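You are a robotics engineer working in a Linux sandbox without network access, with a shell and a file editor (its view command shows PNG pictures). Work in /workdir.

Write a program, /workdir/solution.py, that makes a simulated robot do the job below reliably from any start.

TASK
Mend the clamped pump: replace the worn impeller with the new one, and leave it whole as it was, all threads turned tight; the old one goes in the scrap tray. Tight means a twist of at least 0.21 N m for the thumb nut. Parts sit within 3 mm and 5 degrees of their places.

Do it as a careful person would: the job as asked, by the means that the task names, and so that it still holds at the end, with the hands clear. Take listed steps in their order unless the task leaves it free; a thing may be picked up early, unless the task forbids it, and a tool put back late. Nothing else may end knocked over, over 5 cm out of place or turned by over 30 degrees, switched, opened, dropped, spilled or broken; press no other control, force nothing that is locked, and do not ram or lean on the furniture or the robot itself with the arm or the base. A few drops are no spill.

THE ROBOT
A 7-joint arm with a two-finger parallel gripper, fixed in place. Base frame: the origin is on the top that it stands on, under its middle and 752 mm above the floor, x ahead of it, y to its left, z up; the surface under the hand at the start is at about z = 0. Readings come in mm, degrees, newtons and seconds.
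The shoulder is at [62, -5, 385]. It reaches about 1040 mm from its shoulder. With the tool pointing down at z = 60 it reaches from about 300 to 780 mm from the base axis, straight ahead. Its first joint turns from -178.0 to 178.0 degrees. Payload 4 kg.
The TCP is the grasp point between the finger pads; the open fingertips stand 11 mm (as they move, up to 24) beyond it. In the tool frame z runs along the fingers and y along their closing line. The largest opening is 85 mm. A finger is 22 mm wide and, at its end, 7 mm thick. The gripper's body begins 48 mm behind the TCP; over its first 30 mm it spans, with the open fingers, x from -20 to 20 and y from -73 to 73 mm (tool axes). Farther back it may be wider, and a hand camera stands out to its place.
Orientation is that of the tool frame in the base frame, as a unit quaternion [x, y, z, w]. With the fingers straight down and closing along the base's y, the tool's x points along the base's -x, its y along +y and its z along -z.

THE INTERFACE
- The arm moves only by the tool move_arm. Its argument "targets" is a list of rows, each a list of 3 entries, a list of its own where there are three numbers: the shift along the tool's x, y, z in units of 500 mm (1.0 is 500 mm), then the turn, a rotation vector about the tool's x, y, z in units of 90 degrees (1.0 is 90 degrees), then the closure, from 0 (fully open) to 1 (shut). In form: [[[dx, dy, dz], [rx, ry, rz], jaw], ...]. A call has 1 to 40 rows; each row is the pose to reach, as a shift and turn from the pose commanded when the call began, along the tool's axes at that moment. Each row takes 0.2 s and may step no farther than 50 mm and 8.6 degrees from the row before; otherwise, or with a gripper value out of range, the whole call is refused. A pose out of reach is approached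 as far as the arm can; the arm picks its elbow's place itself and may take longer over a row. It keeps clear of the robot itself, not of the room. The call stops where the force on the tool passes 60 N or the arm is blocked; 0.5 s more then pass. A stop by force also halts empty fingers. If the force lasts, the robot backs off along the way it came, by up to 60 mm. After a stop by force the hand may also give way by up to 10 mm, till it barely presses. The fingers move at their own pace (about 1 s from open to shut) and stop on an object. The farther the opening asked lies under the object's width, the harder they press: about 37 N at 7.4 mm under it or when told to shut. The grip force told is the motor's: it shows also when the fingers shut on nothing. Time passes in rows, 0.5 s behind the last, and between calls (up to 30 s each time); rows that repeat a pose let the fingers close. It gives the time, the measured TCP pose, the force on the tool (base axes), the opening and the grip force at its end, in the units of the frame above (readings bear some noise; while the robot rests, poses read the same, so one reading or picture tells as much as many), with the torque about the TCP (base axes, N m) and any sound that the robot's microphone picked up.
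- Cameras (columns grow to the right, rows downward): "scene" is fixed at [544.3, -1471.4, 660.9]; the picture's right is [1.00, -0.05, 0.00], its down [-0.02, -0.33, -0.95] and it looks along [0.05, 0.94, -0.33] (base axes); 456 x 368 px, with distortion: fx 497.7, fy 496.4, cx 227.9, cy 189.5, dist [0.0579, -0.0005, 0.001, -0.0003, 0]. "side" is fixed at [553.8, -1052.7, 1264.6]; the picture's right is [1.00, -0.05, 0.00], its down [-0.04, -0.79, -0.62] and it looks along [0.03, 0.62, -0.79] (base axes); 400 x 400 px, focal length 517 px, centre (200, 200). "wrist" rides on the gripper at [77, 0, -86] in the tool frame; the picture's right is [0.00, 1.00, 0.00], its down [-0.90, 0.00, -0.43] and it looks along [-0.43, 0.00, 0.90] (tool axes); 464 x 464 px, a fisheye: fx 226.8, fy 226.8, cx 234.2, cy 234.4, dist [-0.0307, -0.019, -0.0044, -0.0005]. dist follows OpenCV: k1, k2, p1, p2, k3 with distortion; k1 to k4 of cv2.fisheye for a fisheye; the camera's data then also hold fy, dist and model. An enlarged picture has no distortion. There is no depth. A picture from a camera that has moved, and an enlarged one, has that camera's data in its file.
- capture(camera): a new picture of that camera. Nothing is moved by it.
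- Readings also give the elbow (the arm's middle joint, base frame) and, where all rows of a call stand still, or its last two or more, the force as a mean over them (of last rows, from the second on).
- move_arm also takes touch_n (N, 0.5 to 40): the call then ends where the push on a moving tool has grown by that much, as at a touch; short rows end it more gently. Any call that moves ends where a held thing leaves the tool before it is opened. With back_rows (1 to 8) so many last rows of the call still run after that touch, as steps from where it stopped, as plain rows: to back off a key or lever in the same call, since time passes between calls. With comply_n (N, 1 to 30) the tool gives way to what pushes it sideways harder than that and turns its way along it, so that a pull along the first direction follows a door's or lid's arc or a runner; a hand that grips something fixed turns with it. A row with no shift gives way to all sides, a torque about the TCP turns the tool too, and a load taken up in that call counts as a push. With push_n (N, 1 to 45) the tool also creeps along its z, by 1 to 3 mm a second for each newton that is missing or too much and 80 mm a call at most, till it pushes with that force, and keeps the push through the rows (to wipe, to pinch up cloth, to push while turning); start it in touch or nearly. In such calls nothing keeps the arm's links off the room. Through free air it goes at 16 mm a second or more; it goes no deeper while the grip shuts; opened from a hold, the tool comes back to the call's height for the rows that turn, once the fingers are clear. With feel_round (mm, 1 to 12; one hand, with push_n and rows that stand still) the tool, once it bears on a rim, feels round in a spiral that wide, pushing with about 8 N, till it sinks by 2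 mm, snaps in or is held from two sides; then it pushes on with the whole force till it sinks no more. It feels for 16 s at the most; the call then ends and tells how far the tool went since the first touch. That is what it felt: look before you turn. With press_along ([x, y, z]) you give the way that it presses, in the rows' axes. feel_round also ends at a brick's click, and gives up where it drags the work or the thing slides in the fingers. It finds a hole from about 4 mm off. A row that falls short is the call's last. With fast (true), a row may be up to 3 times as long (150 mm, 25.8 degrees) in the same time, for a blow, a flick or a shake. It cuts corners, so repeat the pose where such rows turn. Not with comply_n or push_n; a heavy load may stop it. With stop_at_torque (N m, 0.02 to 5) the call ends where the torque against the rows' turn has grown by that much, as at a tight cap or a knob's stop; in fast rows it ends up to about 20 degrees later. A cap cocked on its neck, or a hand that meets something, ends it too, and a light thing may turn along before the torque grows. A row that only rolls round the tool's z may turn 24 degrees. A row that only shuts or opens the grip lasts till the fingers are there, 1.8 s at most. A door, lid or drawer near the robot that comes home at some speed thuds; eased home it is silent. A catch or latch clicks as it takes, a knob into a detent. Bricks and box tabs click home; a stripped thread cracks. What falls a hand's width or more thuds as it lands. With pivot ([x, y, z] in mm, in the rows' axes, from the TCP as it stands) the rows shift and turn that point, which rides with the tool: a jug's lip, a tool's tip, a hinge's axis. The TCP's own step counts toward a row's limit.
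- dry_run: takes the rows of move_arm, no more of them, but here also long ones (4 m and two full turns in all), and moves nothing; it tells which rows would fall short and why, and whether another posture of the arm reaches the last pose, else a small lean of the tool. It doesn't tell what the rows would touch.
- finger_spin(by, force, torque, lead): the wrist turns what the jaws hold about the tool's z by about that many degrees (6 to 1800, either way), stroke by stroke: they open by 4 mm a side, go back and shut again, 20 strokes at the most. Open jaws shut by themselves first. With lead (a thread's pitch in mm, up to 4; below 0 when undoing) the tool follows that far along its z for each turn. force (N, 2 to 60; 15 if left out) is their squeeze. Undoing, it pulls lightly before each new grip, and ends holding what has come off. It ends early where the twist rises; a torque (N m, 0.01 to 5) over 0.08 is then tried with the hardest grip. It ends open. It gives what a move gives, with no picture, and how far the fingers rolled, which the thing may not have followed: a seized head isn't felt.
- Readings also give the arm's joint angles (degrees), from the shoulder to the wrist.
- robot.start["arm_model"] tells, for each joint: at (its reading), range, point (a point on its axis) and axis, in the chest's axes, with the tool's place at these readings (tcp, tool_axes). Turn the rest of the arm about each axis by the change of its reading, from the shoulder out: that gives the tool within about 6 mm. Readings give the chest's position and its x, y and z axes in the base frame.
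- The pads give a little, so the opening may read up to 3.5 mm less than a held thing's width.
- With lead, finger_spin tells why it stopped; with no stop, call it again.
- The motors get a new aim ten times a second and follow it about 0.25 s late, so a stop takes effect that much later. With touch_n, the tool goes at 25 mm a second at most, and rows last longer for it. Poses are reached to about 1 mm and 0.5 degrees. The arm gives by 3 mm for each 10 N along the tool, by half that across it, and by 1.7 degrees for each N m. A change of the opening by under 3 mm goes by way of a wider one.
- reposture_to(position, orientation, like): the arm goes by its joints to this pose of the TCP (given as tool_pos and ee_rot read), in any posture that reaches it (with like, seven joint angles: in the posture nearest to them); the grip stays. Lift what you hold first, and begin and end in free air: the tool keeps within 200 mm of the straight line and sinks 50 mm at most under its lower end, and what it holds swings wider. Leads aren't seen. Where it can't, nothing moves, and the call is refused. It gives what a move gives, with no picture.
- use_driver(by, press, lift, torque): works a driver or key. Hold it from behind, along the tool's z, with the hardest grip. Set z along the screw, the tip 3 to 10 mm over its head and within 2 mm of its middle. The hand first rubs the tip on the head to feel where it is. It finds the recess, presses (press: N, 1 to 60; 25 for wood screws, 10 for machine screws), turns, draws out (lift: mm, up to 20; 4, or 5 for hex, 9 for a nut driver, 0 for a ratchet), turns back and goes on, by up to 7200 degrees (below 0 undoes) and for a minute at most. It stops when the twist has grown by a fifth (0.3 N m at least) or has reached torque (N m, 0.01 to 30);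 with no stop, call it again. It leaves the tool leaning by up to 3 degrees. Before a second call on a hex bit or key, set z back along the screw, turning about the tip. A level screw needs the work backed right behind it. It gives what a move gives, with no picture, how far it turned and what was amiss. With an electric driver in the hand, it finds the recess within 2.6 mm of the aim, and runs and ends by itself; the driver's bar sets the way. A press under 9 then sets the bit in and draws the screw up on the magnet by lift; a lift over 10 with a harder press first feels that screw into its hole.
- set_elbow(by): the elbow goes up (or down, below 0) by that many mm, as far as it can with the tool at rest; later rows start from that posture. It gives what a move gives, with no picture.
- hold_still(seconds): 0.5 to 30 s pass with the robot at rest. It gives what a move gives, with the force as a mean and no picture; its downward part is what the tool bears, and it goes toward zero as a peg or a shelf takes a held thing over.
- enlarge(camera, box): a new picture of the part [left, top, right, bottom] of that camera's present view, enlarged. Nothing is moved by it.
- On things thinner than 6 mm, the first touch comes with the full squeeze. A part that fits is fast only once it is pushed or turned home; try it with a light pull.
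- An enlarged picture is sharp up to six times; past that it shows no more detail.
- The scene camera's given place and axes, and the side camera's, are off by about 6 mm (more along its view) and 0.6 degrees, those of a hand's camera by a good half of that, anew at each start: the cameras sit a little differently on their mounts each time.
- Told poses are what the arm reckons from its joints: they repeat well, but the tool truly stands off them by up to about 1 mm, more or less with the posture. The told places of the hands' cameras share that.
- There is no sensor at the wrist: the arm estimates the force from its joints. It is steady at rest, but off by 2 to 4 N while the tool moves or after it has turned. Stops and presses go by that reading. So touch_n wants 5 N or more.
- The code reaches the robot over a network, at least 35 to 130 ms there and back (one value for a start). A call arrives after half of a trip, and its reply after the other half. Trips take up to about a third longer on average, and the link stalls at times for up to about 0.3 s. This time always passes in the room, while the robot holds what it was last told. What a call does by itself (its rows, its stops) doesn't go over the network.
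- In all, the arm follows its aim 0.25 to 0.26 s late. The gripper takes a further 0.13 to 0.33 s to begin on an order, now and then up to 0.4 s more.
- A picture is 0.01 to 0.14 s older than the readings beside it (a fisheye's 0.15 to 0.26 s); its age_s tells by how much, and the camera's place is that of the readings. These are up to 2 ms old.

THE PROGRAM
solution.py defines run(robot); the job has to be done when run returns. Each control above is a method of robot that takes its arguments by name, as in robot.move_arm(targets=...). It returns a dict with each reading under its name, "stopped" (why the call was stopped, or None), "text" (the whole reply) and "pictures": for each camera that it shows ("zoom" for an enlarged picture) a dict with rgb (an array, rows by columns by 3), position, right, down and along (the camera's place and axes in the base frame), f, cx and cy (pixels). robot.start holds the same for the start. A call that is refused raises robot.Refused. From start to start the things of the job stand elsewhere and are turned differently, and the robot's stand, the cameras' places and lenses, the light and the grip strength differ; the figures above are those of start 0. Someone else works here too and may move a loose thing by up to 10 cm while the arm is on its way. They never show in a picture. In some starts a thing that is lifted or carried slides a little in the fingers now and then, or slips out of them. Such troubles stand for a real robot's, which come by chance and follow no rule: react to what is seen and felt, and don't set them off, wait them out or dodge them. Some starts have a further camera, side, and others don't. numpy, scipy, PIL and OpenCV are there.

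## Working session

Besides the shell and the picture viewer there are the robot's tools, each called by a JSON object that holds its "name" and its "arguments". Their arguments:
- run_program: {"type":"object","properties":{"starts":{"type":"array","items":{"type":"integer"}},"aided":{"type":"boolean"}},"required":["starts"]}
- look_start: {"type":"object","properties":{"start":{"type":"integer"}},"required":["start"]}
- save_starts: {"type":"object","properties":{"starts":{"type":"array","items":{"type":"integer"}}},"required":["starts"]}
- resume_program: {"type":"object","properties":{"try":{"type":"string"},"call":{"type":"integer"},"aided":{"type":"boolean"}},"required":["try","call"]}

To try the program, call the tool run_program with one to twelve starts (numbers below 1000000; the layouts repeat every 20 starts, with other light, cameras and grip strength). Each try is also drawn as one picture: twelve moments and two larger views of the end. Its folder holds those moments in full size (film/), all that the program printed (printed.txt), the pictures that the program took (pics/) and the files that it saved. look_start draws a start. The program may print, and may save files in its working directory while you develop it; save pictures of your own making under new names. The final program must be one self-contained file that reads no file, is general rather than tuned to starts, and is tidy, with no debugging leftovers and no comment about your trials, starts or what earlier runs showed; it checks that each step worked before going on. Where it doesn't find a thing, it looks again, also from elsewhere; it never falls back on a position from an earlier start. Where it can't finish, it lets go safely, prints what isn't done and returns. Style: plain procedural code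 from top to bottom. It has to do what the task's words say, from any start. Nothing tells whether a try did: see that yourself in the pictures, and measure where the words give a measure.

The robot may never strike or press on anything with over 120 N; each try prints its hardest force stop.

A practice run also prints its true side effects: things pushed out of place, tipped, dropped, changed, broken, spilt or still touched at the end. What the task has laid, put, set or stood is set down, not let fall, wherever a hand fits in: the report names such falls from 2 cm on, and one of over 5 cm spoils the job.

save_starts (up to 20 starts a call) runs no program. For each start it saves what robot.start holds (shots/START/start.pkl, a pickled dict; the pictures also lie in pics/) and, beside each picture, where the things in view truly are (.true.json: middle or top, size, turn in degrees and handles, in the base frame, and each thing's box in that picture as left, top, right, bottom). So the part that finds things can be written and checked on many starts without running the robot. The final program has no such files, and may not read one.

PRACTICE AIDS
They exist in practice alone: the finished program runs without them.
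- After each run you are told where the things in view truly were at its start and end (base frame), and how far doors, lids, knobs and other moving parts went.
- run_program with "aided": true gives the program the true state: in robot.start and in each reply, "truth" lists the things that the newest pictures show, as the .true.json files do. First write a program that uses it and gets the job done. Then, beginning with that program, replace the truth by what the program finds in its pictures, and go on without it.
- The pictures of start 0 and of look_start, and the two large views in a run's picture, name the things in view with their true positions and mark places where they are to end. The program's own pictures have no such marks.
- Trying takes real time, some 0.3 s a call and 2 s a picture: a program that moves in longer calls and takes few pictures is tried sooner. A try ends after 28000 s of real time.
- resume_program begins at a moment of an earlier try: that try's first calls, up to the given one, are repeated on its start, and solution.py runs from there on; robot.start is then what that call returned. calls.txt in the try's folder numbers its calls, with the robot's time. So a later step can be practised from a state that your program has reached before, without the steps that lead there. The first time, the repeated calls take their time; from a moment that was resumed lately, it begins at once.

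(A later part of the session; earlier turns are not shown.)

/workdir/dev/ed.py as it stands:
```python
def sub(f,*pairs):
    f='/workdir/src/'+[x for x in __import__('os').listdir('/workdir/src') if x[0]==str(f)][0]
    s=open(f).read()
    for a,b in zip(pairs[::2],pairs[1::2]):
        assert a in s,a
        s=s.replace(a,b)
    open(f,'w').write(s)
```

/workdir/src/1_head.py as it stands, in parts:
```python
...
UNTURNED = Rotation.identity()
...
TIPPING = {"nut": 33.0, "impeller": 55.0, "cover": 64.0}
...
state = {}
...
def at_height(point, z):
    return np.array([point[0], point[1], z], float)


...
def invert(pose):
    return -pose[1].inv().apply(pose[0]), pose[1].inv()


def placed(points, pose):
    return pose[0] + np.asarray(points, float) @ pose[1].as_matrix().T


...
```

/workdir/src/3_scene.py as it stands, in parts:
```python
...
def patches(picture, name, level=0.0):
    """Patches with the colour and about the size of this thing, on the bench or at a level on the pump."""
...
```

```bash
cd /workdir && cat src/5_handle.py
```

```text
# ---------------------------------------------------------------- finding the pump

def stud(name):
    """The foot of this nut's stud."""
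    return placed([STUD_OUT if name == "first nut" else -STUD_OUT, 0, 0], state["places"]["pump"])


def note_whole_pump(pose):
    state["places"].update({"pump": pose, "cover": pose, "worn impeller": pose})
    for name in ("first nut", "second nut"):
        state["places"][name] = at_height(stud(name), COVER_TOP_Z), UNTURNED


def sight_pump():
    """The cover's rough pose if the hand camera sees it from here."""
    for guess in pump_candidates(wide_view()):
        picture = close_up("cover", guess, 20)
        pose = search(picture, OUTLINE["cover"], guess, 15, yawed(guess[1], "cover", 12))
        pose, quality = refine(picture, OUTLINE["cover"], pose, np.array([4, 4, 2, 0.3, 0.3, 3]))
        if quality > 0.5:
            return at_height(pose[0], DECK_Z), turn(tilt_and_yaw(pose[1])[1] * UP)
    return None


def with_post_behind(pose):
    """The pump's pose, turned by half if need be so that the long side of its foot plate is at -y."""
    x, y, _ = placed(state["cells"][state["filled"][0]], invert(pose)).T
    sides = np.sign(y[(abs(x) < 65) & (abs(y) > 62) & (abs(y) < 85)])
    return pose if sides.sum() <= 0 else (pose[0], pose[1] * turn(180 * UP))


def find_pump():
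    """Find the pump, then measure it and the hand camera's mounting from several sides."""
    pose = sight_pump()
    take_posture()
    home = azimuth(tool()[0])
    for swing in (0, 30, -30, 60, -60, 100, -100, 140, -140):
        if pose is None and abs(home + swing) < 165:
            travel(viewpoint(SHOULDER + 560 * direction(home + swing), 400.0))
            rest()
            pose = sight_pump()
        if pose is not None:
            note_whole_pump(pose)
            pictures = []
            for z, twist, back in ((370, 0, CAMERA_OUT), (315, 95, 0), (265, 0, CAMERA_OUT), (258, -95, 0)):
                travel(viewpoint(pose[0], z, twist + swing / 10, back))
                rest()
                wide_view()
                pictures.append(raw_close_up("cover", pose, 12))
            pose = calibrate(pictures, pose)
        if pose is not None:
            note_whole_pump(with_post_behind(pose))
            note_place("pump", state["places"]["pump"])
            return
    raise Stuck("the pump was not found")


# ---------------------------------------------------------------- finding the loose things

def on_pump(pose):
    return pose[0][2] > DECK_Z - 30


def tray_in(picture):
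    """The pose of the tray's floor if all of the tray shows in this wide view."""
    for _, points in patches(picture, "tray"):
        middle, (length, width), angle = cv2.minAreaRect(points.astype(np.float32))
        if width > length:
            length, width, angle = width, length, angle + 90
        if 150 < length < 185 and 120 < width < 155:
            pose, eye = (at_height(middle, TRAY_FLOOR_Z), turn(angle * UP)), picture["position"]
            rays = surface("tray", pose) - eye
            shown = (eye + rays * (PATCH["tray"][0] - eye[2]) / rays[:, 2:])[:, :2].astype(np.float32)
            return at_height(2 * pose[0][:2] - cv2.minAreaRect(shown)[0], TRAY_FLOOR_Z), pose[1]
    return None


def guesses_in(picture, name, last):
    """Rough poses at which this wide view may show the part, the nearest to its last place first."""
    kind, pump = KIND[name], state["places"]["pump"]
    guesses = [(place, UNTURNED) for place, _ in patches(picture, name)]
    if name in state["places"] and level_distance(last[0], pump[0]) < 200:
        if kind == "cover":
            guesses.append(raised(pump, 20))
        else:
            level = COVER_TOP_Z if kind == "nut" else DECK_Z + 8
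            guesses += [(place, UNTURNED) for place, _ in patches(picture, name, level)]
    return sorted(guesses, key=lambda guess: level_distance(guess[0], last[0]))[:3]


def fit_perched_cover(pictures):
    """The pose of the cover if it lies in some way on the studs, or None."""
    pump = state["places"]["pump"]
    guesses = [compose(pump, (z * UP, turn([rock, dip, 0]))) for dip in (0, 12, -12)
               for rock in range(-60, 61, 12) for z in (38, 12)]
    for picture in pictures:
        pose = fit_freely(picture, "cover", [pump] + guesses, 45)
        if pose is not None:
            return pose
    return None


def fit_tumbled(pictures, name, place):
    """The pose of a part that lies in any way near the place, or None. Its edges tell which face is up."""
    kind = KIND[name]
    pose = fit_silhouettes(pictures, kind, place, look_alikes(name))
    if pose is None or abs(lowest(kind, pose) - place[2]) > 40:
        return None
    if 60 < tilt_angle(pose[1]) < 120:
        return pose
    face_up = pose if tilt_angle(pose[1]) < 90 else turned_over(kind, pose)
    level = turned_about(face_up, WAIST[kind] * UP, turn(-tilt_and_yaw(face_up[1])[0]))
    for picture in pictures:
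        seen = fit_freely(picture, kind, [face_up, level], 8)
        if seen is not None:
            return raised(seen, max(0.0, -lowest(kind, seen)))
    if kind == "cover":
        return pose if tilt_angle(pose[1]) > 90 else turned_over(kind, pose)
    return pose if 35 < tilt_angle(pose[1]) < 145 else None


def examine(name, guess):
    """Look at a place from three sides; the pose of the part if it lies there, or None."""
    kind, pictures = KIND[name], []
    state["jaw"] = 0.0
    for twist in (100, -100, 0):
        go_and_look(viewpoint(guess[0], guess[0][2] + 110 + RADIUS[kind], twist, 10))
        pictures.append(close_up(kind, guess, 40))
    if kind == "cover" and on_pump(guess):
        return fit_perched_cover(pictures)
    return fit_tumbled(pictures, name, guess[0])


def is_another(name, pose):
    """Whether what was seen at the pose is the other part of the same kind."""
    return any(other != name and KIND[other] == KIND[name] and np.linalg.norm(pose[0] - known[0]) < 10
               for other, known in state["places"].items())


def part_in(picture, name, last, examined):
    """The pose of a part that shows in this wide view: the likeliest patch that proves to be it."""
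    kind, guesses = KIND[name], guesses_in(picture, name, last)
    for guess in guesses:
        pose = None if on_pump(guess) else fit_upright(close_up(kind, guess, 25), kind, guess[0], 25)
        if pose is not None and not is_another(name, pose):
            return pose
    for guess in guesses:
        if all(np.linalg.norm(guess[0] - place) > 25 for place in examined):
            examined.append(guess[0])
            pose = examine(name, guess)
            if pose is not None and not is_another(name, pose):
                return pose
    return None


def look_for(name):
    """Find a loose thing: from here, then from over where it was, then from all round the pump."""
    pump = state["places"]["pump"]
    last, examined = state["places"].get(name, pump), []
    views = [viewpoint(last[0], 320.0, twist) for twist in (0, 100, -100)]
    views += [viewpoint(pump[0] + out * direction(azimuth(pump[0]) + angle), 340.0, twist) for out, angle, twist
              in ((230, 70, 70), (230, -70, -70), (230, -130, -60), (230, 130, 60), (450, 110, 0), (450, -110, 0))]
    for view in ([state["aim"]] if tool()[0][2] > 200 else []) + views:
        go_and_look(view)
        picture = wide_view()
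        pose = tray_in(picture) if name == "tray" else part_in(picture, name, last, examined)
        if pose is not None:
            note_place(name, pose)
            return pose
    raise Stuck(f"the {name} was not found")


# ---------------------------------------------------------------- picking up

def tips_over(hand, width, z):
    """The pose of the hand, raised if need be so that the open fingertips stay over this height."""
    corners = placed([[x, y * (width / 2 + 14), FINGERTIP] for x in (-11, 11) for y in (-1, 1)], hand)
    return raised(hand, max(0.0, z - corners[:, 2].min()))


def grasp_for(name, pose, failed):
    """The hand's pose and the width for as square a grip as there is room for, unlike the failed ones."""
    kind, options = KIND[name], []
    floor = lowest(kind, pose)
    for rank, (point, width, headings, most, tip_z) in enumerate(GRIPS[kind]):
        for heading in headings:
            for lean in range(-most, most + 1, 10):
                way = np.sin(np.radians(lean)) * direction(heading) - np.cos(np.radians(lean)) * UP
                if way[:2] @ point[:2] < 1 and pose[1].apply(way)[2] < -0.45:
                    hand = compose(pose, tips_over((point - PAD * way, facing(heading, lean)), width, tip_z))
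                    cost = abs(lean) + max(0, abs(lean) - 60) + 20 * (lean != 0) + 40 * (rank > 0)
                    cost += sum(50 for rotation in failed if (rotation * hand[1].inv()).magnitude() < 0.6)
                    options.append((cost, tips_over(hand, width, floor + 2), width))
    return best_hand(options, floor, name)


def take_hold(name, pose, width):
    """Shut the fingers on the part that is at this pose; open them again if it isn't between them."""
    set_jaw(1.0)
    if not has_width(width):
        rest(loaded=True)
    if not has_width(width):
        set_jaw(jaw_for(max(width, state["reading"]["finger_gap"]) + 16))
        return False
    state["held"], state["grip"] = name, compose(invert(tool()), pose)
    del state["places"][name]
    return True


def held_pose():
    return compose(tool(), state["grip"])


def let_go(room=14.0):
    state["places"][state["held"]], state["held"] = held_pose(), None
    set_jaw(jaw_for(state["reading"]["finger_gap"] + room))


def draw_off(clear_z):
    """Lift the held part gently until its foot is at this height; let go of it if it doesn't come."""
    name = state["held"]
    for _ in range(4):
        goal = within_reach(raised(state["aim"], max(3.0, clear_z - lowest(KIND[name], held_pose()))))
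        if follow(line(state["aim"], goal, 5.0), touch_n=20):
            return
        if state["reading"]["ft_force"][2] < -25:
            break
    let_go()
    raise Stuck(f"the {name} does not come off")


def look_again(name, pose):
    """The part's pose as seen from just over it, or None if it is no longer there."""
    kind = KIND[name]
    if on_pump(pose):
        return pose
    rest()
    picture = close_up(kind, pose, 18)
    if tilt_angle(pose[1]) > 25:
        there = evidence(picture, kind, [])[silhouette(picture, kind, pose) > 0]
        return pose if there.size and (there > -1).mean() > 0.7 else None
    return fit_upright(picture, kind, pose[0], 18) or fit_freely(picture, kind, [pose], 8)


def pick_up(name):
    """Grip a loose part and lift it clear."""
    pose, failed = state["places"][name], []
    for _ in range(8):
        grasp, width = grasp_for(name, pose, failed)
        state["jaw"] = jaw_for(width + 16)
        travel(raised(grasp, 55, -grasp[1].apply(UP)))
        lift_elbow()
        seen = look_again(name, pose)
        if seen is None:
            pose = look_for(name)
            continue
        pose, planned = seen, grasp
        note_place(name, pose)
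        grasp, width = grasp_for(name, pose, failed)
        if np.linalg.norm(grasp[0] - planned[0]) > 8 or (grasp[1] * planned[1].inv()).magnitude() > 0.6:
            continue
        back = -grasp[1].apply(UP)
        if (settle(raised(grasp, 24, back)) and lower(grasp, 10, past=0, up=back) < 2.0
                and take_hold(name, pose, width)):
            draw_off(STUD_TOP_Z + 10 if on_pump(pose) else lowest(KIND[name], pose) + 15)
            return
        failed.append(grasp[1])
        move(within_reach(raised(grasp, 55, back)), 10.0)
        if on_pump(pose):
            pose = look_for(name)
    raise Stuck(f"the {name} could not be gripped")


def askew():
    """The angle between the held part's axis and the fingers."""
    return 180 - tilt_angle(state["grip"][1])


def check_grip():
    """Measure how the held part now sits in the fingers; tell whether it could be made out."""
    kind = KIND[state["held"]]
    rest()
    pads, closing = placed(PAD * UP, invert(state["grip"])), tool()[1].apply([0, 1, 0])
    guesses = [turned_about(held_pose(), pads, turn(pivot * closing)) for pivot in (0, 8, -8, 16, -16, 25, -25)]
    pose = fit_freely(close_up(kind, held_pose(), 10), kind, guesses, 8)
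    if pose is None or np.linalg.norm(placed(pads, pose) - placed(pads, held_pose())) > 14:
        return False
    state["grip"] = compose(invert(tool()), pose)
    return True


# ---------------------------------------------------------------- setting down

def placing_hand(place):
    """The pose of the hand that sets the held part down at the place, as upright as there is room for."""
    kind, width, options = KIND[state["held"]], state["reading"]["finger_gap"], []
    righting = -tilt_of((facing(0) * state["grip"][1]).apply(UP) + [1e-6, 0, 0])
    angle = np.linalg.norm(righting)
    for lean in [angle, *np.arange(0.0, min(angle, MAX_LEAN), 10.0)]:
        for heading in azimuth(place) + np.arange(-120, 121, 15):
            rotation = turn(heading * UP) * turn(righting * lean / angle) * facing(0)
            for out in (-15, 15):
                rotation = within_reach((place + out * direction(azimuth(place)), rotation))[1]
            part = compose((0 * UP, rotation), state["grip"])
            hand = place - at_height(placed(WAIST[kind] * UP, part), lowest(kind, part)), rotation
            tilt = tilt_angle(part[1])
            cost = tilt if tilt < TIPPING[kind] else 3 * TIPPING[kind] + abs(tilt - 90)
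            options.append((cost, tips_over(hand, width, place[2] + 0.5), width))
    return best_hand(options, place[2])[0]


def hover_over(place):
    """Carry the held part to just over the place; the pose of the hand that sets it down there."""
    hand = placing_hand(place)
    travel(raised(hand, 55))
    lift_elbow()
    if askew() < 55 and check_grip():
        hand = placing_hand(place)
        travel(raised(hand, 55))
    return hand


def put_down(hand, place):
    """Lower the held part and let go, if it comes to bear at the place's height; tell whether it did."""
    name = state["held"]
    if lower(hand, 7, past=8, near=2) > 4.5 + askew() / 15:
        rise(40)
        return False
    pose = raised(held_pose(), place[2] - lowest(KIND[name], held_pose()))
    let_go()
    rise(55, 15.0)
    if tilt_angle(pose[1]) < 8:
        note_place(name, (at_height(pose[0], place[2]), turn(tilt_and_yaw(pose[1])[1] * UP)))
    else:
        look_for(name)
    return True


def park():
    """Set the held part down on a free spot of the mat."""
    for _ in range(4):
        spot = free_spot(state["held"], 150 if askew() < 12 else 300)
        if put_down(hover_over(spot), spot):
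            return
        state["felt"].append(spot + drum(45, 0, 45))
    raise Stuck(f"the {state['held']} could not be set down")
```

```bash
cd /workdir && cat src/6_job.py; cat dev/build.sh; cat dev/sum.sh; cat dev/res.py; cat dev/stage.py
```

```text
# ---------------------------------------------------------------- taking the pump apart

def spiral(pose, axis, angle, climb):
    """Poses that turn the hand about a vertical axis and lift it by climb on the way."""
    count = int(abs(angle) / 8.0) + 1
    turns = [(share, turn(share * angle * UP)) for share in np.arange(1, count + 1) / count]
    return [(axis + spin.apply(pose[0] - axis) + share * climb * UP, spin * pose[1]) for share, spin in turns]


def roll(angle, shut, end):
    """Shut or open the fingers round a nut, roll the hand by the angle, and go on to the end pose."""
    start = state["aim"]
    count = int(abs(angle) / 23.0) + 1
    path = [(start[0], start[1] * turn(-share * angle * UP)) for share in np.arange(count + 1) / count]
    path += line(path[-1], end, 10.0)
    if not follow(path, [1.0 if shut else jaw_for(NUT_WIDTH + 11)] * len(path), loaded=shut):
        raise Stuck("the hand was stopped while turning a nut")


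def nut_hand(name, z, twist):
    """The pose of the hand on a nut whose foot is at this height of its stud."""
    return at_height(stud(name), z + NUT_GRIP_Z + PAD), facing(azimuth(stud(name)) + twist)


def unscrew(name):
    """Turn a nut off its stud, pulling lightly after each stroke to feel whether it is free."""
    z = np.clip(state["places"][name][0][2], COVER_TOP_Z, THREAD_Z)
    state["jaw"] = jaw_for(NUT_WIDTH + 11)
    hand = nut_hand(name, z, -STROKE / 2)
    travel(raised(hand, 35))
    if not settle(raised(hand, 18)) or lower(hand, 10, past=0) > 2.0:
        raise Stuck(f"the fingers do not fit round the {name}")
    for _ in range(16):
        z = min(z + PITCH * STROKE / 360, THREAD_Z + 1)
        hand = nut_hand(name, z, STROKE / 2)
        roll(STROKE, True, raised(hand, 4))
        if not has_width(NUT_WIDTH):
            raise Slipped(f"the {name} slipped out of the fingers")
        if tool()[0][2] - hand[0][2] > 2.4:
            state["held"], state["grip"] = name, compose(invert(hand), (at_height(stud(name), z), UNTURNED))
            del state["places"][name]
            draw_off(STUD_TOP_Z + 12)
            return
        follow([hand], loaded=True)
        roll(-STROKE, False, nut_hand(name, z, -STROKE / 2))
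    raise Stuck(f"the {name} does not come off its thread")


def take(name):
    """Take a part from wherever it is."""
    place, rotation = state["places"][name]
    on_stud = level_distance(place, stud(name)) < 3 and DECK_Z < place[2] < STUD_TOP_Z - 2
    if KIND[name] == "nut" and on_stud and tilt_angle(rotation) < 10:
        unscrew(name)
    else:
        pick_up(name)


def fetch(name):
    """End up holding a part squarely from above, setting it down and taking it anew if need be."""
    for _ in range(6):
        take(name)
        if askew() < 12 and has_width(GRIPS[KIND[name]][0][1]):
            return
        park()
    raise Stuck(f"the {name} could not be gripped from above")


def take_off(name):
    take(name)
    park()


def measure(name):
    """Look straight down into the impeller's bore to learn how the hexagonal shaft is turned."""
    pump = state["places"]["pump"]
    state["jaw"] = jaw_for(50)
    for twist in (0, 50, -50, 100, -100):
        travel(viewpoint(pump[0], 262, twist, 65))
        rest()
        pose = fit_upright(close_up("impeller", pump, 11), "impeller", pump[0], 5)
        if pose is not None:
            state["shaft"] = state["places"][name] = pump[0], pose[1]
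            return
    raise Stuck(f"the {name} was not seen on its shaft")


def spot_in_tray():
    """A place on the tray's floor, off its middle if that is near the robot or the pump, or far away."""
    pump = state["places"]["pump"]
    spots = placed([[x, y, 0] for x in (0, -15, 15, -30, 30) for y in (0, -16, 16)], state["places"]["tray"])
    out = level_distance(spots, SHOULDER)
    merit = np.minimum(out, 310) - np.maximum(out, 680) + np.minimum(level_distance(spots, pump[0]), 170)
    return spots[merit.argmax()]


def tray_is_in_place():
    rim = placed(level_grid(31 * UP, 1.0, 0.05) * [70, 55, 1], state["places"]["tray"])
    mat, red = ground_shares(wide_view(), rim)
    return mat < 0.01 < red


def lies_in_tray(name):
    """Whether the part that was just set down is seen there with the tray all round it."""
    pose = look_again(name, state["places"][name]) or look_for(name)
    mat, red = ground_shares(wide_view(), pose[0] + drum(RADIUS[KIND[name]] + 8, 0, 10)[None])
    return mat < 0.03 and red > 0.2 and lowest(KIND[name], pose) < 12


def scrap(name):
    for _ in range(6):
        if not state["held"]:
            fetch(name)
        spot = spot_in_tray()
        hand = hover_over(spot)
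        if tray_is_in_place() and put_down(hand, spot) and lies_in_tray(name):
            return
        look_for("tray")
    raise Stuck(f"the {name} could not be put in the tray")


# ---------------------------------------------------------------- putting it together

def upright_hand(place, heading):
    """The pose of the hand, with about this heading, that stands the held part upright at the place."""
    rotation = facing(heading)
    rotation = turn(-tilt_of((rotation * state["grip"][1]).apply(UP))) * rotation
    return place - rotation.apply(state["grip"][0]), rotation


def seating_hand(seat):
    """The pose of the hand that has the held part on its seat, turned to match shaft or studs."""
    kind, ahead = KIND[state["held"]], azimuth(seat[0])
    if kind == "nut":
        return upright_hand(seat[0], ahead + STROKE / 2)
    yaw = tilt_and_yaw(upright_hand(seat[0], ahead)[1] * state["grip"][1])[1]
    return upright_hand(seat[0], ahead + wrap(tilt_and_yaw(seat[1])[1] - yaw, 180 if kind == "cover" else 60))


def slide_on(seat, top_z, force):
    """Lower the held part to its seat over a shaft or studs that end at top_z, trying small offsets."""
    name, length = state["held"], top_z - seat[0][2]
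    if level_distance(held_pose()[0], seat[0]) > 3:
        travel(raised(seating_hand(seat), STUD_TOP_Z + 25 - seat[0][2]))
        lift_elbow()
    lower(raised(seating_hand(seat), length + 10), 10, past=0)
    for nudge in [0 * UP] * 2 + [size * direction(angle) for size in (1.1, 2.2) for angle in (0, 180, 90, 270)]:
        if not check_grip() or askew() > 15:
            raise Slipped(f"the {name} has shifted in the fingers")
        hand = seating_hand(seat)
        hand = placed(nudge, hand), hand[1]
        if settle(raised(hand, length + 4)) and abs(lower(hand, force, past=5, near=1.5)) < 2.0:
            return
        draw_off(top_z + 8)
    raise Stuck(f"the {name} does not go on")


def confirm_seat(name, seat):
    """Draw back, and make sure with the camera that the part sits at the pose."""
    kind = KIND[name]
    state["places"][name] = seat
    rise(35)
    for twist in (None, 60, -60):
        if twist is not None:
            travel(viewpoint(seat[0], 275, twist, 55))
        rest()
        seen = fit_upright(close_up(kind, seat), kind, seat[0], 6)
        if seen is not None and level_distance(seen[0], seat[0]) < 1.3:
            return
    raise Stuck(f"the {name} is not seated")


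def put_on(name):
    """Put the new impeller on its shaft, or the cover on its studs."""
    seat, top_z = (state["places"]["pump"], STUD_TOP_Z) if name == "cover" else (state["shaft"], SHAFT_TOP_Z)
    fetch(name)
    slide_on(seat, top_z, 15)
    let_go()
    confirm_seat(name, seat)


def start_thread(name):
    """Set the held nut on its stud and turn it under a light push until a pull no longer lifts it."""
    axis, advance = at_height(stud(name), THREAD_Z), PITCH * STROKE / 360
    for push in (1.5, 2.5, 3.5, 3.5):
        slide_on((axis, UNTURNED), STUD_TOP_Z, 10)
        bearing_z, pressed = tool()[0][2], raised(state["aim"], -push)
        follow([pressed] + spiral(pressed, axis, -STROKE, -advance), loaded=True)
        turned = at_height(state["aim"][0], bearing_z - advance), state["aim"][1]
        follow([raised(turned, 4)], loaded=True)
        if tool()[0][2] - turned[0][2] < 2.4:
            follow([turned], loaded=True)
            let_go(11)
            move(nut_hand(name, THREAD_Z - advance, -STROKE / 2))
            return THREAD_Z - advance
        draw_off(STUD_TOP_Z + 12)
        follow(spiral(state["aim"], axis, STROKE, 0.0))
    raise Stuck(f"the {name} does not take its thread")


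def tighten(name):
    """Spin the nut home, until a fresh grip meets the twist asked for with hardly any more turning."""
    roll(-present_twist(), False, nut_hand(name, COVER_TOP_Z + 0.5, 0))
    met = False
    for torque in TIGHT_TORQUES:
        reply = use("finger_spin", by=60 if met else 540, lead=PITCH, force=15, torque=torque)
        state["jaw"] = jaw_for(reply["finger_gap"])
        rolled = re.search(r"fingers rolled: (-?[\d.]+)", reply["text"])
        met = "torque asked for" in reply["text"]
        if met and rolled and abs(float(rolled.group(1))) < 12:
            return
        roll(-present_twist(), False, nut_hand(name, COVER_TOP_Z, 0))
    raise Stuck(f"the {name} does not get tight")


def screw_on(name):
    fetch(name)
    z, advance = start_thread(name), PITCH * STROKE / 360
    while z - advance > COVER_TOP_Z + 0.3:
        roll(STROKE, False, nut_hand(name, z, STROKE / 2))
        z -= advance
        roll(-STROKE, True, nut_hand(name, z, -STROKE / 2))
    tighten(name)
    confirm_seat(name, (at_height(stud(name), COVER_TOP_Z), UNTURNED))


# ---------------------------------------------------------------- the job

def begin(robot):
    state.clear()
    state.update(robot=robot, reading=robot.start, jaw=0.0, held=None, places={}, felt=[], mount_error=np.zeros(6),
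                 cells=level_grid(0 * UP, MAP_HALF, CELL), layers=np.arange(0.0, TALLEST, 20.0))
    state["aim"] = tool()
    state["camera"] = labelled(robot.start["pictures"]["wrist"])
    state["filled"] = np.ones((len(state["layers"]), *state["cells"].shape[:2]), bool)
    for picture in robot.start["pictures"].values():
        carve(picture)


def find(name):
    if name == "pump":
        find_pump()
    else:
        look_for(name)


def recover(name):
    """Get back to empty fingers and a known place for the part, so that its step can begin anew."""
    if state["held"]:
        draw_off(STUD_TOP_Z + 10 if on_pump(held_pose()) else 30)
        park()
    else:
        set_jaw(jaw_for(max(40, state["reading"]["finger_gap"] + 8)))
        rise(40)
        look_for(name)


def carry_out(step, name):
    """Do a step, beginning it anew after a mishap; None if it is done, else what stands in the way."""
    patience, trouble = 10, None
    while patience > 0:
        try:
            if trouble is not None and step not in (find, measure):
                recover(name)
            step(name)
            return None
        except (Slipped, Stuck, state["robot"].Refused) as mishap:
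            trouble = str(mishap)
            patience -= 1 if isinstance(mishap, Slipped) else 3
    return trouble


def withdraw():
    """Set down what the hand still holds, and take the hand clear."""
    try:
        if state["held"]:
            recover(state["held"])
        set_jaw(jaw_for(max(40, state["reading"]["finger_gap"])))
        rise(80, 20.0)
    except (Slipped, Stuck, state["robot"].Refused) as mishap:
        print(f"The hand is not clear: {mishap}.")


def run(robot):
    steps = [(find, "pump"), (find, "new impeller"), (find, "tray"),
             (take_off, "first nut"), (take_off, "second nut"), (take_off, "cover"),
             (measure, "worn impeller"), (scrap, "worn impeller"),
             (put_on, "new impeller"), (put_on, "cover"), (screw_on, "first nut"), (screw_on, "second nut")]
    begin(robot)
    for done, (step, name) in enumerate(steps):
        trouble = carry_out(step, name)
        if trouble is not None:
            left = ", ".join(f"{step.__name__.replace('_', ' ')} the {name}" for step, name in steps[done:])
            print(f"Stopped: {trouble}. Not done: {left}.")
            break
    else:
        print("The pump is whole with its new impeller, and the worn one is in the scrap tray.")
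    withdraw()
# build.sh [final | extra-file]
cd /workdir; cat src/[0-9]*.py > solution.py
if [ "$1" != final ]; then cat dev/trace.py $1 >> solution.py; fi
python3 -c "import runpy; runpy.run_path('/workdir/solution.py')"
grep -v "^   #\|refine\|= lower\|= grip\|check_grip\|draw_off\|free_spot\|= put_down\|= look_for\|> park" $1 | sed 's/ real=.*//; s/= \(fit_freely\|fit_upright\|grasp_for\|fit_silhouettes\|guesses_in\|take_hold\|placing_hand\).*->/= \1 ->/' | cut -c1-${2:-150}
def run(robot):
    _resume(robot, '/workdir/runs/023_start1/state_535.pkl', 535)
    try:
        look_for('tray'); print('FOUND tray',_fmt(state['places']['tray']))
        for n in ('second nut','cover'):
            try:
                recover(n); fetch(n); park(); print('RES',n,_truth(n))
            except Exception:
                import traceback; print('FAILED', traceback.format_exc())
    finally: print(' '*2000)

def dump():
    _pk.dump({k: v for k, v in state.items() if k != 'robot'}, open(f"state_{_T['n']}.pkl", 'wb')); print('DUMP',_T['n'])
def drop(name, local, z, twist=0):
    "practice only: let the part fall over the pump, then recover it"
    try:
        fetch(name); check_grip()
        p = at_height(placed([*local, 0], state['places']['pump']), z)
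        h = seating_hand((p, state['places']['pump'][1]*turn(twist*UP))) if name=='cover' else upright_hand(p, azimuth(p)+twist)
        travel(h); rest(); let_go(8)
        state['places'][name] = at_height(tool()[0], 0), UNTURNED
        state['robot'].capture(camera='wrist'); print('DROPPED', name, local, _truth(name)); dump()
        recover(name); print('FOUND', _fmt(placed(HEIGHT[KIND[name]]/2*UP,state['places'][name])), round(tilt_angle(state['places'][name][1])), _truth(name))
        take_off(name)
    except Exception:
        import traceback; print('FAILED', traceback.format_exc())
```

```bash
cd /workdir/dev && cat ed.py trace.py && python3 - <<'E'
from ed import sub
sub(5, '''def grasp_for(name, pose, failed):
    """The hand's pose and the width for as square a grip as there is room for, unlike the failed ones."""
''', '''def alike(a, b):
    """Whether two poses of the hand are turned in much the same way."""
    return (a[1] * b[1].inv()).magnitude() < np.radians(35)


def grasp_for(name, pose, failed, planned=None):
    """The hand's pose and the width for as square a grip as there is room for.

    It shuns grips like the failed ones, and keeps to the planned one if it can.
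    """
''', '''                    cost += sum(50 for rotation in failed if (rotation * hand[1].inv()).magnitude() < 0.6)
''', '''                    cost += sum(50 for other in failed if alike(hand, other))
                    cost += 60 * (planned is not None and not alike(hand, planned))
''', '''        grasp, width = grasp_for(name, pose, failed)
        if np.linalg.norm(grasp[0] - planned[0]) > 8 or (grasp[1] * planned[1].inv()).magnitude() > 0.6:
''', '''        grasp, width = grasp_for(name, pose, failed, planned)
        if np.linalg.norm(grasp[0] - planned[0]) > 12 or not alike(grasp, planned):
''', '''        failed.append(grasp[1])
''', '''        failed.append(grasp)
''', '''def guesses_in(picture, name, last):
''', '''def on_ground(place):
    """The point under the place on the mat, on the pump's foot plate or on the tray's floor."""
    for name, (low, high, z) in PLATFORMS.items():
        if name in state["places"]:
            local = placed(place, invert(state["places"][name]))[:2]
            if ((local > low) & (local < high)).all():
                return at_height(place, z)
    return at_height(place, 0)


def guesses_in(picture, name, last):
''', '''    guesses = [(place, UNTURNED) for place, _ in patches(picture, name)]
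''', '''    guesses = [(on_ground(place), UNTURNED) for place, _ in patches(picture, name)]
''', '''            cost = tilt if tilt < TIPPING[kind] else 3 * TIPPING[kind] + abs(tilt - 90)
''', '''            cost = tilt if tilt < TIPPING[kind] else 3 * TIPPING[kind] + abs(tilt - 90)
''')
sub(1, '''TRAY_FLOOR_Z = 4.0
''', '''
# What a part may lie on beside the mat: two corners in that thing's axes, and the height.
TRAY_FLOOR_Z = 4.0
PLATFORMS = {"tray": ([-74, -59], [74, 59], TRAY_FLOOR_Z), "pump": ([-70, -85], [70, 55], 8.0)}
''')
E
cd /workdir && bash dev/build.sh
```

```text
def sub(f,*pairs):
    f='/workdir/src/'+[x for x in __import__('os').listdir('/workdir/src') if x[0]==str(f)][0]
    s=open(f).read()
    for a,b in zip(pairs[::2],pairs[1::2]):
        assert a in s,a
        s=s.replace(a,b)
    open(f,'w').write(s)


# ==== development tracing
import pickle as _pk, time as _time, sys as _sys
np.set_printoptions(precision=2, suppress=True, linewidth=200)
_T = {'n': 0, 'depth': 0, 't0': _time.time(), 'truth': None, 'fits': []}
def _fmt(v):
    if isinstance(v, Rotation):
        up = UP if v.apply(UP)[2] > 0 else -UP
        t, y = tilt_and_yaw(v, up); return f"<{'u' if up[2]>0 else 'd'} {y:.1f} t{t[0]:.1f},{t[1]:.1f}>"
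    if isinstance(v, dict): return f"pic{v.get('n','')}"
    if isinstance(v, np.ndarray): return '[' + ' '.join(f'{x:.1f}' for x in v.ravel()) + ']' if v.size < 8 else 'arr'
    if isinstance(v, (tuple, list)): return '(' + ' '.join(_fmt(x) for x in v) + ')' if len(v) < 5 else f'list{len(v)}'
    if isinstance(v, (float, np.floating)): return f'{v:.2f}'
    return 'fn' if callable(v) else str(v)
def _wrapf(name, enter=False, save=False):
    if name not in globals(): return
    f = globals()[name]
    def g(*a, **k):
        if save:
            _pk.dump({k_: v for k_, v in state.items() if k_ != 'robot'}, open(f"state_{_T['n']}.pkl", 'wb'))
        if enter: print(f"> {name} {_fmt(a)} #{_T['n']} t={state['reading']['t']} real={_time.time()-_T['t0']:.0f}")
        if name == 'fit_silhouettes': _pk.dump((a, _T['truth']), open(f"sil_{_T['n']}.pkl", 'wb'))
        try: r = f(*a, **k)
        except Exception as e:
            if enter: print(f"! {name} {type(e).__name__} {e}")
            raise
        if r is not None: print(f"= {name} {_fmt(a) if not enter else ''} -> {_fmt(r)}")
        if name == 'check_grip':
            print('= grip', _fmt(state['grip']), 'part', _fmt(compose(tool(), state['grip'])), _truth(state['held']))
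        if name == 'calibrate': print('= mount', state['mount_error'], _fmt(state['pump']))
        return r
    g.__name__ = name; globals()[name] = g
def _truth(name):
    return [(t['name'], t['centre'], t['yaw'], t.get('tilt')) for t in _T['truth'] or [] if name and name.split()[-1] in t['name'] and 'centre' in t]
class _Robot:
    def __init__(s, r): s.r = r; s.start = r.start; s.Refused = r.Refused
    def __getattr__(s, n):
        def g(**k):
            r = getattr(s.r, n)(**k); _T['n'] += 1
            if r.get('pictures'):
                _T['truth'] = r.get('truth')
                for p in r['pictures'].values(): p['n'] = _T['n']
            if 'tool_pos' in r:
                extra = [l for l in r['text'].split('\n') if not l.startswith(('t:', 'tool_pos', 'ee_rot', 'ft_force', 'wrist_t', 'finger_gap', 'gripper_f', 'joint', 'chest', 'elbow', 'mean force'))]
                extra = ' | '.join(extra).replace("the force on the tool changed by as much as was asked; the commanded pose now lies on the row's line, as far along as the tool got", 'touch')
                print(f"   #{_T['n']} {n[:6]}{len(k.get('targets', []))} t={r['t']} {_fmt((np.array(r['tool_pos']), Rotation.from_quat(r['ee_rot'])))} F{_fmt(np.array(r['ft_force']))} Tz{r['wrist_torque'][2]} g{r['finger_gap']}/{r['gripper_force']:.0f} q{np.round(r['joint angles']).astype(int).tolist()} ez{r['elbow'][2]:.0f} {extra}")
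            return r
        return g
def _install():
    for n in ('find take_off measure scrap put_on screw_on recover tighten').split(): _wrapf(n, True, True)
    for n in ('look_for examine pick_up park unscrew slide_on put_down draw_off start_thread confirm_seat withdraw').split(): _wrapf(n, True)
    for n in ('sight_pump calibrate fit_upright check_grip lower free_spot tray_in tray_is_in_place lies_in_tray take_hold fit_freely fit_silhouettes grasp_for placing_hand guesses_in with_post_behind').split(): _wrapf(n)
    f = refine
    def g(picture, outline, pose, *a, **k):
        r = f(picture, outline, pose, *a, **k)
        kind = ([n for n, o in OUTLINE.items() if o is outline] + ['?'])[0]
        print(f"  . refine pic{picture.get('n')} {kind} {_fmt(r)}")
        if kind != '?': _pk.dump((picture, kind, pose, r, _sys._getframe(1).f_code.co_name, _T['truth']), open(f"fit_{picture.get('n', 0):04d}.pkl", 'wb'))
        return r
    globals()['refine'] = g
_run = run
def run(robot):
    _install()
    import io, contextlib, traceback
    with open('log.txt', 'w', buffering=1) as f, contextlib.redirect_stdout(f):
        try: _run(_Robot(robot))
        except Exception: print('CRASH', traceback.format_exc())
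    L = open('log.txt').read().split('\n')
    print('\n'.join([l[:110] for l in L if l[:1] not in ' >=!' or l.startswith(tuple('! '+n+' ' for n in 'find take_off measure scrap put_on screw_on recover'.split()))][-8:]))
    print('real time', round(_time.time() - _T['t0']))
def _resume(robot, file, n):
    _install(); _T['n'] = n
    state.update(_pk.load(open(file, 'rb'))); state['robot'] = _Robot(robot)
    if 'pump' in state:
        state['places']['pump'] = state.pop('pump'); state['camera'] = state.pop('first_picture'); state['felt'] = []
        note_place('pump', with_post_behind(state['places']['pump']))
```

```bash
cd /workdir && sed -i "s/, _fmt(state\['pump'\]))$/)/" dev/trace.py && grep -n "mount" dev/trace.py && bash dev/build.sh
```

```text
31:        if name == 'calibrate': print('= mount', state['mount_error'])
```

{"name": "run_program", "arguments": {"starts": [0,2,4,5,6,11,13,14,16,17,18,19], "aided": true}}

```text
start 0: the program ran to its end; ended at 751 s after 288 calls; force stops 0; side effects: none; picture: runs/025_start0/film.png
truly, at the start (base frame, mm): new impeller middle [691.0, -397.0, 12.0], turned 92.0 degrees; strainer cover middle [590.0, -216.0, 196.0], turned -45.0 degrees; thumb nut middle [552.0, -177.0, 212.0], turned -45.0 degrees; thumb nut middle [629.0, -254.0, 212.0], turned -45.0 degrees; scrap tray top [389.0, 35.0, 4.0], turned -45.0 degrees
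truly, at the end (base frame, mm): new impeller middle [590.0, -216.0, 184.0], turned 74.0 degrees; strainer cover middle [591.0, -215.0, 196.0], turned -45.0 degrees; thumb nut middle [552.0, -177.0, 212.0], turned -45.0 degrees; thumb nut middle [629.0, -254.0, 212.0], turned -25.0 degrees; worn impeller middle [386.0, 34.0, 16.0], turned -24.0 degrees; scrap tray top [389.0, 35.0, 4.0], turned -45.0 degrees; leaflet middle [973.0, -203.0, 133.0], turned -55.0 degrees
The pump is whole with its new impeller, and the worn one is in the scrap tray.
real time 828

start 2: the program ran to its end; ended at 936 s after 399 calls; force stops 0; side effects: none; picture: runs/025_start2/film.png
truly, at the start (base frame, mm): new impeller middle [432.0, -34.0, 12.0], turned -69.0 degrees; strainer cover middle [491.0, 117.0, 196.0], turned -135.0 degrees; thumb nut middle [530.0, 155.0, 212.0], turned -135.0 degrees; thumb nut middle [453.0, 78.0, 212.0], turned -135.0 degrees; scrap tray top [743.0, 318.0, 4.0], turned -135.0 degrees; leaflet middle [512.0, -184.0, 133.0], turned -131.0 degrees
truly, at the end (base frame, mm): new impeller middle [492.0, 117.0, 184.0], turned 165.0 degrees; strainer cover middle [492.0, 117.0, 196.0], turned -135.0 degrees; thumb nut middle [530.0, 155.0, 212.0], turned -121.0 degrees; thumb nut middle [453.0, 78.0, 212.0], turned -130.0 degrees; worn impeller middle [714.0, 307.0, 16.0], turned -139.0 degrees; scrap tray top [743.0, 318.0, 4.0], turned -135.0 degrees; leaflet middle [512.0, -184.0, 133.0], turned -131.0 degrees
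! scrap Slipped the worn impeller slipped out of the fingers
! scrap Slipped the worn impeller slipped out of the fingers
! put_on Slipped the new impeller slipped out of the fingers
! put_on Slipped the new impeller slipped out of the fingers
The pump is whole with its new impeller, and the worn one is in the scrap tray.
real time 961

start 4: the program ran to its end; ended at 795 s after 292 calls; force stops 0; side effects: none; picture: runs/025_start4/film.png
truly, at the start (base frame, mm): new impeller middle [697.0, -375.0, 12.0], turned 171.0 degrees; strainer cover middle [590.0, -216.0, 196.0], turned -45.0 degrees; thumb nut middle [552.0, -177.0, 212.0], turned -45.0 degrees; thumb nut middle [629.0, -254.0, 212.0], turned -45.0 degrees; scrap tray top [389.0, 35.0, 4.0], turned -45.0 degrees; submersible pump middle [639.0, 242.0, 140.0], turned -41.0 degrees; submersible pump middle [563.0, 339.0, 140.0], turned -51.0 degrees; scrap tray middle [389.0, 35.0, 18.0], turned -45.0 degrees
truly, at the end (base frame, mm): new impeller middle [591.0, -216.0, 184.0], turned -166.0 degrees; strainer cover middle [591.0, -216.0, 196.0], turned -45.0 degrees; thumb nut middle [552.0, -177.0, 212.0], turned -38.0 degrees; thumb nut middle [629.0, -254.0, 212.0], turned -45.0 degrees; worn impeller middle [387.0, 35.0, 16.0], turned -23.0 degrees; scrap tray top [389.0, 35.0, 4.0], turned -45.0 degrees
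The pump is whole with its new impeller, and the worn one is in the scrap tray.
real time 825

start 5: the program ran to its end; ended at 10 s after 18 calls; force stops 0; side effects: none; picture: runs/025_start5/film.png
truly, at the start (base frame, mm): new impeller middle [458.0, 626.0, 12.0], turned -4.0 degrees; strainer cover middle [286.0, 520.0, 196.0], turned 45.0 degrees; thumb nut middle [248.0, 482.0, 212.0], turned 45.0 degrees; thumb nut middle [324.0, 558.0, 212.0], turned 45.0 degrees; scrap tray top [228.0, 385.0, 4.0], turned 147.0 degrees; submersible pump middle [-171.0, 568.0, 140.0], turned 49.0 degrees; submersible pump middle [-268.0, 492.0, 140.0], turned 39.0 degrees
truly, at the end (base frame, mm): new impeller middle [458.0, 626.0, 12.0], turned -4.0 degrees; strainer cover middle [286.0, 520.0, 196.0], turned 45.0 degrees; thumb nut middle [248.0, 482.0, 212.0], turned 45.0 degrees; thumb nut middle [324.0, 558.0, 212.0], turned 45.0 degrees; scrap tray top [228.0, 385.0, 4.0], turned 147.0 degrees
! find Stuck the arm was stopped on its way
! find Stuck the arm was stopped on its way
! find Stuck the arm was stopped on its way
! find Stuck the arm was stopped on its way
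Stopped: the arm was stopped on its way. Not done: find the pump, find the new impeller, find the tray, take o
real time 22

start 6: the program ran to its end; ended at 918 s after 298 calls; force stops 0; side effects: none; picture: runs/025_start6/film.png
truly, at the start (base frame, mm): new impeller middle [642.0, -247.0, 12.0], turned 30.0 degrees; strainer cover middle [484.0, -180.0, 196.0], turned -45.0 degrees; thumb nut middle [446.0, -142.0, 212.0], turned -45.0 degrees; thumb nut middle [523.0, -219.0, 212.0], turned -45.0 degrees; scrap tray top [283.0, 71.0, 4.0], turned -45.0 degrees
truly, at the end (base frame, mm): new impeller middle [485.0, -180.0, 184.0], turned 15.0 degrees; strainer cover middle [485.0, -180.0, 196.0], turned -45.0 degrees; thumb nut middle [446.0, -142.0, 212.0], turned -46.0 degrees; thumb nut middle [523.0, -219.0, 212.0], turned -31.0 degrees; worn impeller middle [314.0, 59.0, 16.0], turned -16.0 degrees; scrap tray top [283.0, 71.0, 4.0], turned -45.0 degrees
The pump is whole with its new impeller, and the worn one is in the scrap tray.
real time 941

start 11: the program ran to its end; ended at 604 s after 291 calls; force stops 0; side effects: rp strainer is still touched; picture: runs/025_start11/film.png
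truly, at the start (base frame, mm): new impeller middle [0.0, -421.0, 12.0], turned -98.0 degrees; strainer cover middle [117.0, -491.0, 196.0], turned 135.0 degrees; thumb nut middle [155.0, -530.0, 212.0], turned 135.0 degrees; thumb nut middle [79.0, -453.0, 212.0], turned 135.0 degrees; scrap tray top [318.0, -742.0, 4.0], turned 135.0 degrees; leaflet middle [-231.0, -426.0, 133.0], turned 134.0 degrees
truly, at the end (base frame, mm): new impeller middle [117.0, -492.0, 184.0], turned -45.0 degrees; strainer cover middle [-245.0, -89.0, 69.0], turned 106.0 degrees; thumb nut middle [311.0, -479.0, 8.0], turned 77.0 degrees; thumb nut middle [281.0, -391.0, 8.0], turned 98.0 degrees; worn impeller middle [308.0, -711.0, 16.0], turned 139.0 degrees; scrap tray top [318.0, -742.0, 4.0], turned 135.0 degrees; leaflet middle [-231.0, -426.0, 133.0], turned 134.0 degrees
! put_on Slipped the new impeller slipped out of the fingers
! put_on Slipped the cover has shifted in the fingers
! recover Stuck the cover could not be set down
! recover Stuck there is no free place for the cover
! recover Stuck there is no free place for the cover
Stopped: there is no free place for the cover. Not done: put on the cover, screw on the first nut, screw on th
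! recover Stuck there is no free place for the cover
The hand is not clear: there is no free place for the cover.
real time 657

start 13: the program ran to its end; ended at 787 s after 322 calls; force stops 0; side effects: none; picture: runs/025_start13/film.png
truly, at the start (base frame, mm): new impeller middle [543.0, 130.0, 12.0], turned 137.0 degrees; strainer cover middle [520.0, 265.0, 196.0], turned 0.0 degrees; thumb nut middle [466.0, 265.0, 212.0], turned 0.0 degrees; thumb nut middle [574.0, 265.0, 212.0], turned 0.0 degrees; scrap tray top [200.0, 300.0, 4.0], turned 0.0 degrees
truly, at the end (base frame, mm): new impeller middle [520.0, 265.0, 184.0], turned 180.0 degrees; strainer cover middle [520.0, 265.0, 196.0], turned 0.0 degrees; thumb nut middle [466.0, 265.0, 212.0], turned 18.0 degrees; thumb nut middle [574.0, 265.0, 212.0], turned 5.0 degrees; worn impeller middle [205.0, 301.0, 16.0], turned 35.0 degrees; scrap tray top [200.0, 300.0, 4.0], turned 0.0 degrees; leaflet middle [749.0, 552.0, 133.0], turned 15.0 degrees
The pump is whole with its new impeller, and the worn one is in the scrap tray.
real time 866

start 14: the program ran to its end; ended at 739 s after 299 calls; force stops 0; side effects: none; picture: runs/025_start14/film.png
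truly, at the start (base frame, mm): new impeller middle [359.0, 211.0, 12.0], turned -152.0 degrees; strainer cover middle [520.0, 165.0, 196.0], turned 0.0 degrees; thumb nut middle [466.0, 165.0, 212.0], turned 0.0 degrees; thumb nut middle [574.0, 165.0, 212.0], turned 0.0 degrees; scrap tray top [200.0, 200.0, 4.0], turned 0.0 degrees
truly, at the end (base frame, mm): new impeller middle [520.0, 165.0, 184.0], turned -180.0 degrees; strainer cover middle [520.0, 166.0, 196.0], turned 0.0 degrees; thumb nut middle [466.0, 165.0, 212.0], turned 10.0 degrees; thumb nut middle [574.0, 165.0, 212.0], turned 17.0 degrees; worn impeller middle [235.0, 218.0, 16.0], turned 36.0 degrees; scrap tray top [200.0, 200.0, 4.0], turned 0.0 degrees; leaflet middle [866.0, 298.0, 133.0], turned 19.0 degrees
The pump is whole with its new impeller, and the worn one is in the scrap tray.
real time 813

start 16: the program ran to its end; ended at 805 s after 304 calls; force stops 0; side effects: none; picture: runs/025_start16/film.png
truly, at the start (base frame, mm): new impeller middle [602.0, 259.0, 12.0], turned -143.0 degrees; strainer cover middle [470.0, 265.0, 196.0], turned 0.0 degrees; thumb nut middle [416.0, 265.0, 212.0], turned 0.0 degrees; thumb nut middle [524.0, 265.0, 212.0], turned 0.0 degrees; scrap tray top [150.0, 300.0, 4.0], turned 0.0 degrees
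truly, at the end (base frame, mm): new impeller middle [470.0, 265.0, 184.0], turned -120.0 degrees; strainer cover middle [471.0, 265.0, 196.0], turned 0.0 degrees; thumb nut middle [416.0, 265.0, 212.0], turned 13.0 degrees; thumb nut middle [524.0, 265.0, 212.0], turned 69.0 degrees; worn impeller middle [150.0, 300.0, 16.0], turned 44.0 degrees; scrap tray top [150.0, 300.0, 4.0], turned 0.0 degrees
! screw_on Slipped the second nut slipped out of the fingers
The pump is whole with its new impeller, and the worn one is in the scrap tray.
real time 837

start 17: the program ran to its end; ended at 879 s after 309 calls; force stops 0; side effects: none; picture: runs/025_start17/film.png
truly, at the start (base frame, mm): new impeller middle [675.0, 159.0, 12.0], turned 95.0 degrees; strainer cover middle [570.0, 265.0, 196.0], turned 0.0 degrees; thumb nut middle [516.0, 265.0, 212.0], turned 0.0 degrees; thumb nut middle [624.0, 265.0, 212.0], turned 0.0 degrees; scrap tray top [250.0, 300.0, 4.0], turned 0.0 degrees
truly, at the end (base frame, mm): new impeller middle [570.0, 265.0, 184.0], turned 120.0 degrees; strainer cover middle [570.0, 265.0, 196.0], turned 0.0 degrees; thumb nut middle [516.0, 265.0, 212.0], turned -19.0 degrees; thumb nut middle [624.0, 265.0, 212.0], turned 5.0 degrees; worn impeller middle [263.0, 301.0, 16.0], turned 26.0 degrees; scrap tray top [250.0, 300.0, 4.0], turned 0.0 degrees; leaflet middle [861.0, 492.0, 133.0], turned 11.0 degrees
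The pump is whole with its new impeller, and the worn one is in the scrap tray.
real time 898

start 18: the program ran to its end; ended at 752 s after 314 calls; force stops 0; side effects: none; picture: runs/025_start18/film.png
truly, at the start (base frame, mm): new impeller middle [585.0, 375.0, 12.0], turned 5.0 degrees; strainer cover middle [470.0, 265.0, 196.0], turned 0.0 degrees; thumb nut middle [416.0, 265.0, 212.0], turned 0.0 degrees; thumb nut middle [524.0, 265.0, 212.0], turned 0.0 degrees; scrap tray top [150.0, 300.0, 4.0], turned 0.0 degrees; submersible pump middle [181.0, 622.0, 140.0], turned 4.0 degrees; submersible pump middle [59.0, 638.0, 140.0], turned -6.0 degrees; scrap tray middle [150.0, 300.0, 18.0], turned 0.0 degrees
truly, at the end (base frame, mm): new impeller middle [470.0, 265.0, 184.0], turned 0.0 degrees; strainer cover middle [471.0, 265.0, 196.0], turned 0.0 degrees; thumb nut middle [416.0, 265.0, 212.0], turned 8.0 degrees; thumb nut middle [524.0, 265.0, 212.0], turned 15.0 degrees; worn impeller middle [149.0, 301.0, 16.0], turned 44.0 degrees; scrap tray top [150.0, 300.0, 4.0], turned 0.0 degrees; leaflet middle [701.0, 558.0, 133.0], turned -9.0 degrees
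The pump is whole with its new impeller, and the worn one is in the scrap tray.
real time 784

start 19: the program ran to its end; ended at 728 s after 277 calls; force stops 0; side effects: none; picture: runs/025_start19/film.png
truly, at the start (base frame, mm): new impeller middle [580.0, -292.0, 12.0], turned 102.0 degrees; strainer cover middle [520.0, -145.0, 196.0], turned -45.0 degrees; thumb nut middle [482.0, -107.0, 212.0], turned -45.0 degrees; thumb nut middle [558.0, -183.0, 212.0], turned -45.0 degrees; scrap tray top [318.0, 106.0, 4.0], turned -45.0 degrees
truly, at the end (base frame, mm): new impeller middle [520.0, -145.0, 184.0], turned 135.0 degrees; strainer cover middle [520.0, -144.0, 196.0], turned -45.0 degrees; thumb nut middle [482.0, -107.0, 212.0], turned -30.0 degrees; thumb nut middle [558.0, -183.0, 212.0], turned -32.0 degrees; worn impeller middle [363.0, 87.0, 16.0], turned -29.0 degrees; scrap tray top [318.0, 106.0, 4.0], turned -45.0 degrees; leaflet middle [849.0, -66.0, 133.0], turned -41.0 degrees
The pump is whole with its new impeller, and the worn one is in the scrap tray.
real time 776
```

```bash
cd /workdir; cut -c1-330 runs/025_start5/log.txt | head -60
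```

```text
> find (pump) #0 t=0.0 real=0
  . refine pic2 cover (([281.1 521.7 175.1] <u -135.0 t0.3,0.0>) 0.67)
= sight_pump () -> ([281.1 521.7 172.0] <u -135.0 t0.0,0.0>)
   #3 move_a11 t=2.9 ([-62.3 405.7 430.3] <d 129.6 t-0.2,0.1>) F[-0.3 -0.4 -1.7] Tz0.01 g85.2/0 q[95, 17, -16, 83, 4, 81, 19] ez788 stops so far: 1 | stopped in row 10: the arm was blocked (arm near the robot's body); the commanded pose is now the measured one
! find Stuck the arm was stopped on its way
> find (pump) #3 t=2.9 real=7
  . refine pic5 cover (([285.2 524.6 176.4] <u -135.0 t0.1,-0.2>) 0.71)
= sight_pump () -> ([285.2 524.6 172.0] <u -135.0 t0.0,0.0>)
   #6 move_a4 t=4.1 ([-62.3 406.2 430.5] <d 129.1 t-0.1,0.0>) F[-0.7 -1.2 -2.0] Tz0.06 g85.2/0 q[95, 17, -16, 83, 4, 81, 18] ez788 stops so far: 2 | stopped in row 2: the arm was blocked (arm near the robot's body); the commanded pose is now the measured one
! find Stuck the arm was stopped on its way
> find (pump) #6 t=4.1 real=11
  . refine pic8 cover (([285.0 524.6 176.4] <u -134.9 t0.2,-0.2>) 0.67)
= sight_pump () -> ([285.0 524.6 172.0] <u -134.9 t0.0,0.0>)
   #9 move_a4 t=5.3 ([-62.3 407.1 430.7] <d 128.2 t-0.2,-0.1>) F[-1.6 0.1 -1.1] Tz0.13 g85.2/0 q[95, 17, -16, 83, 4, 81, 17] ez788 stops so far: 3 | stopped in row 2: the arm was blocked (arm near the robot's body); the commanded pose is now the measured one
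! find Stuck the arm was stopped on its way
> find (pump) #9 t=5.3 real=15
  . refine pic11 cover (([285.5 524.7 176.1] <u -135.0 t0.1,-0.3>) 0.68)
= sight_pump () -> ([285.5 524.7 172.0] <u -135.0 t0.0,0.0>)
   #12 move_a4 t=6.6 ([-62.6 408.1 430.9] <d 125.9 t0.0,0.0>) F[-0.7 -0.5 -0.8] Tz0.01 g85.2/0 q[95, 17, -16, 83, 4, 81, 15] ez788 stops so far: 4 | stopped in row 2: the arm was blocked (arm near the robot's body); the commanded pose is now the measured one
! find Stuck the arm was stopped on its way
Stopped: the arm was stopped on its way. Not done: find the pump, find the new impeller, find the tray, take off the first nut, take off the second nut, take off the cover, measure the worn impeller, scrap the worn impeller, put on the new impeller, put on the cover, screw on the first nut, screw on the second nut.
> withdraw () #12 t=6.6 real=20
   #13 move_a1 t=7.3 ([-62.6 408.1 430.7] <d 125.9 t-0.1,0.1>) F[-0.8 -0.5 -0.7] Tz0.01 g85.2/0 q[95, 17, -16, 83, 4, 81, 15] ez788 stops so far: 4
   #14 move_a5 t=9.8 ([-62.5 407.8 511.2] <d 125.9 t-0.1,0.1>) F[0.3 -0.6 -0.7] Tz0.08 g85.2/0 q[73, 24, -57, 68, 20, 98, 2] ez772 stops so far: 4
```

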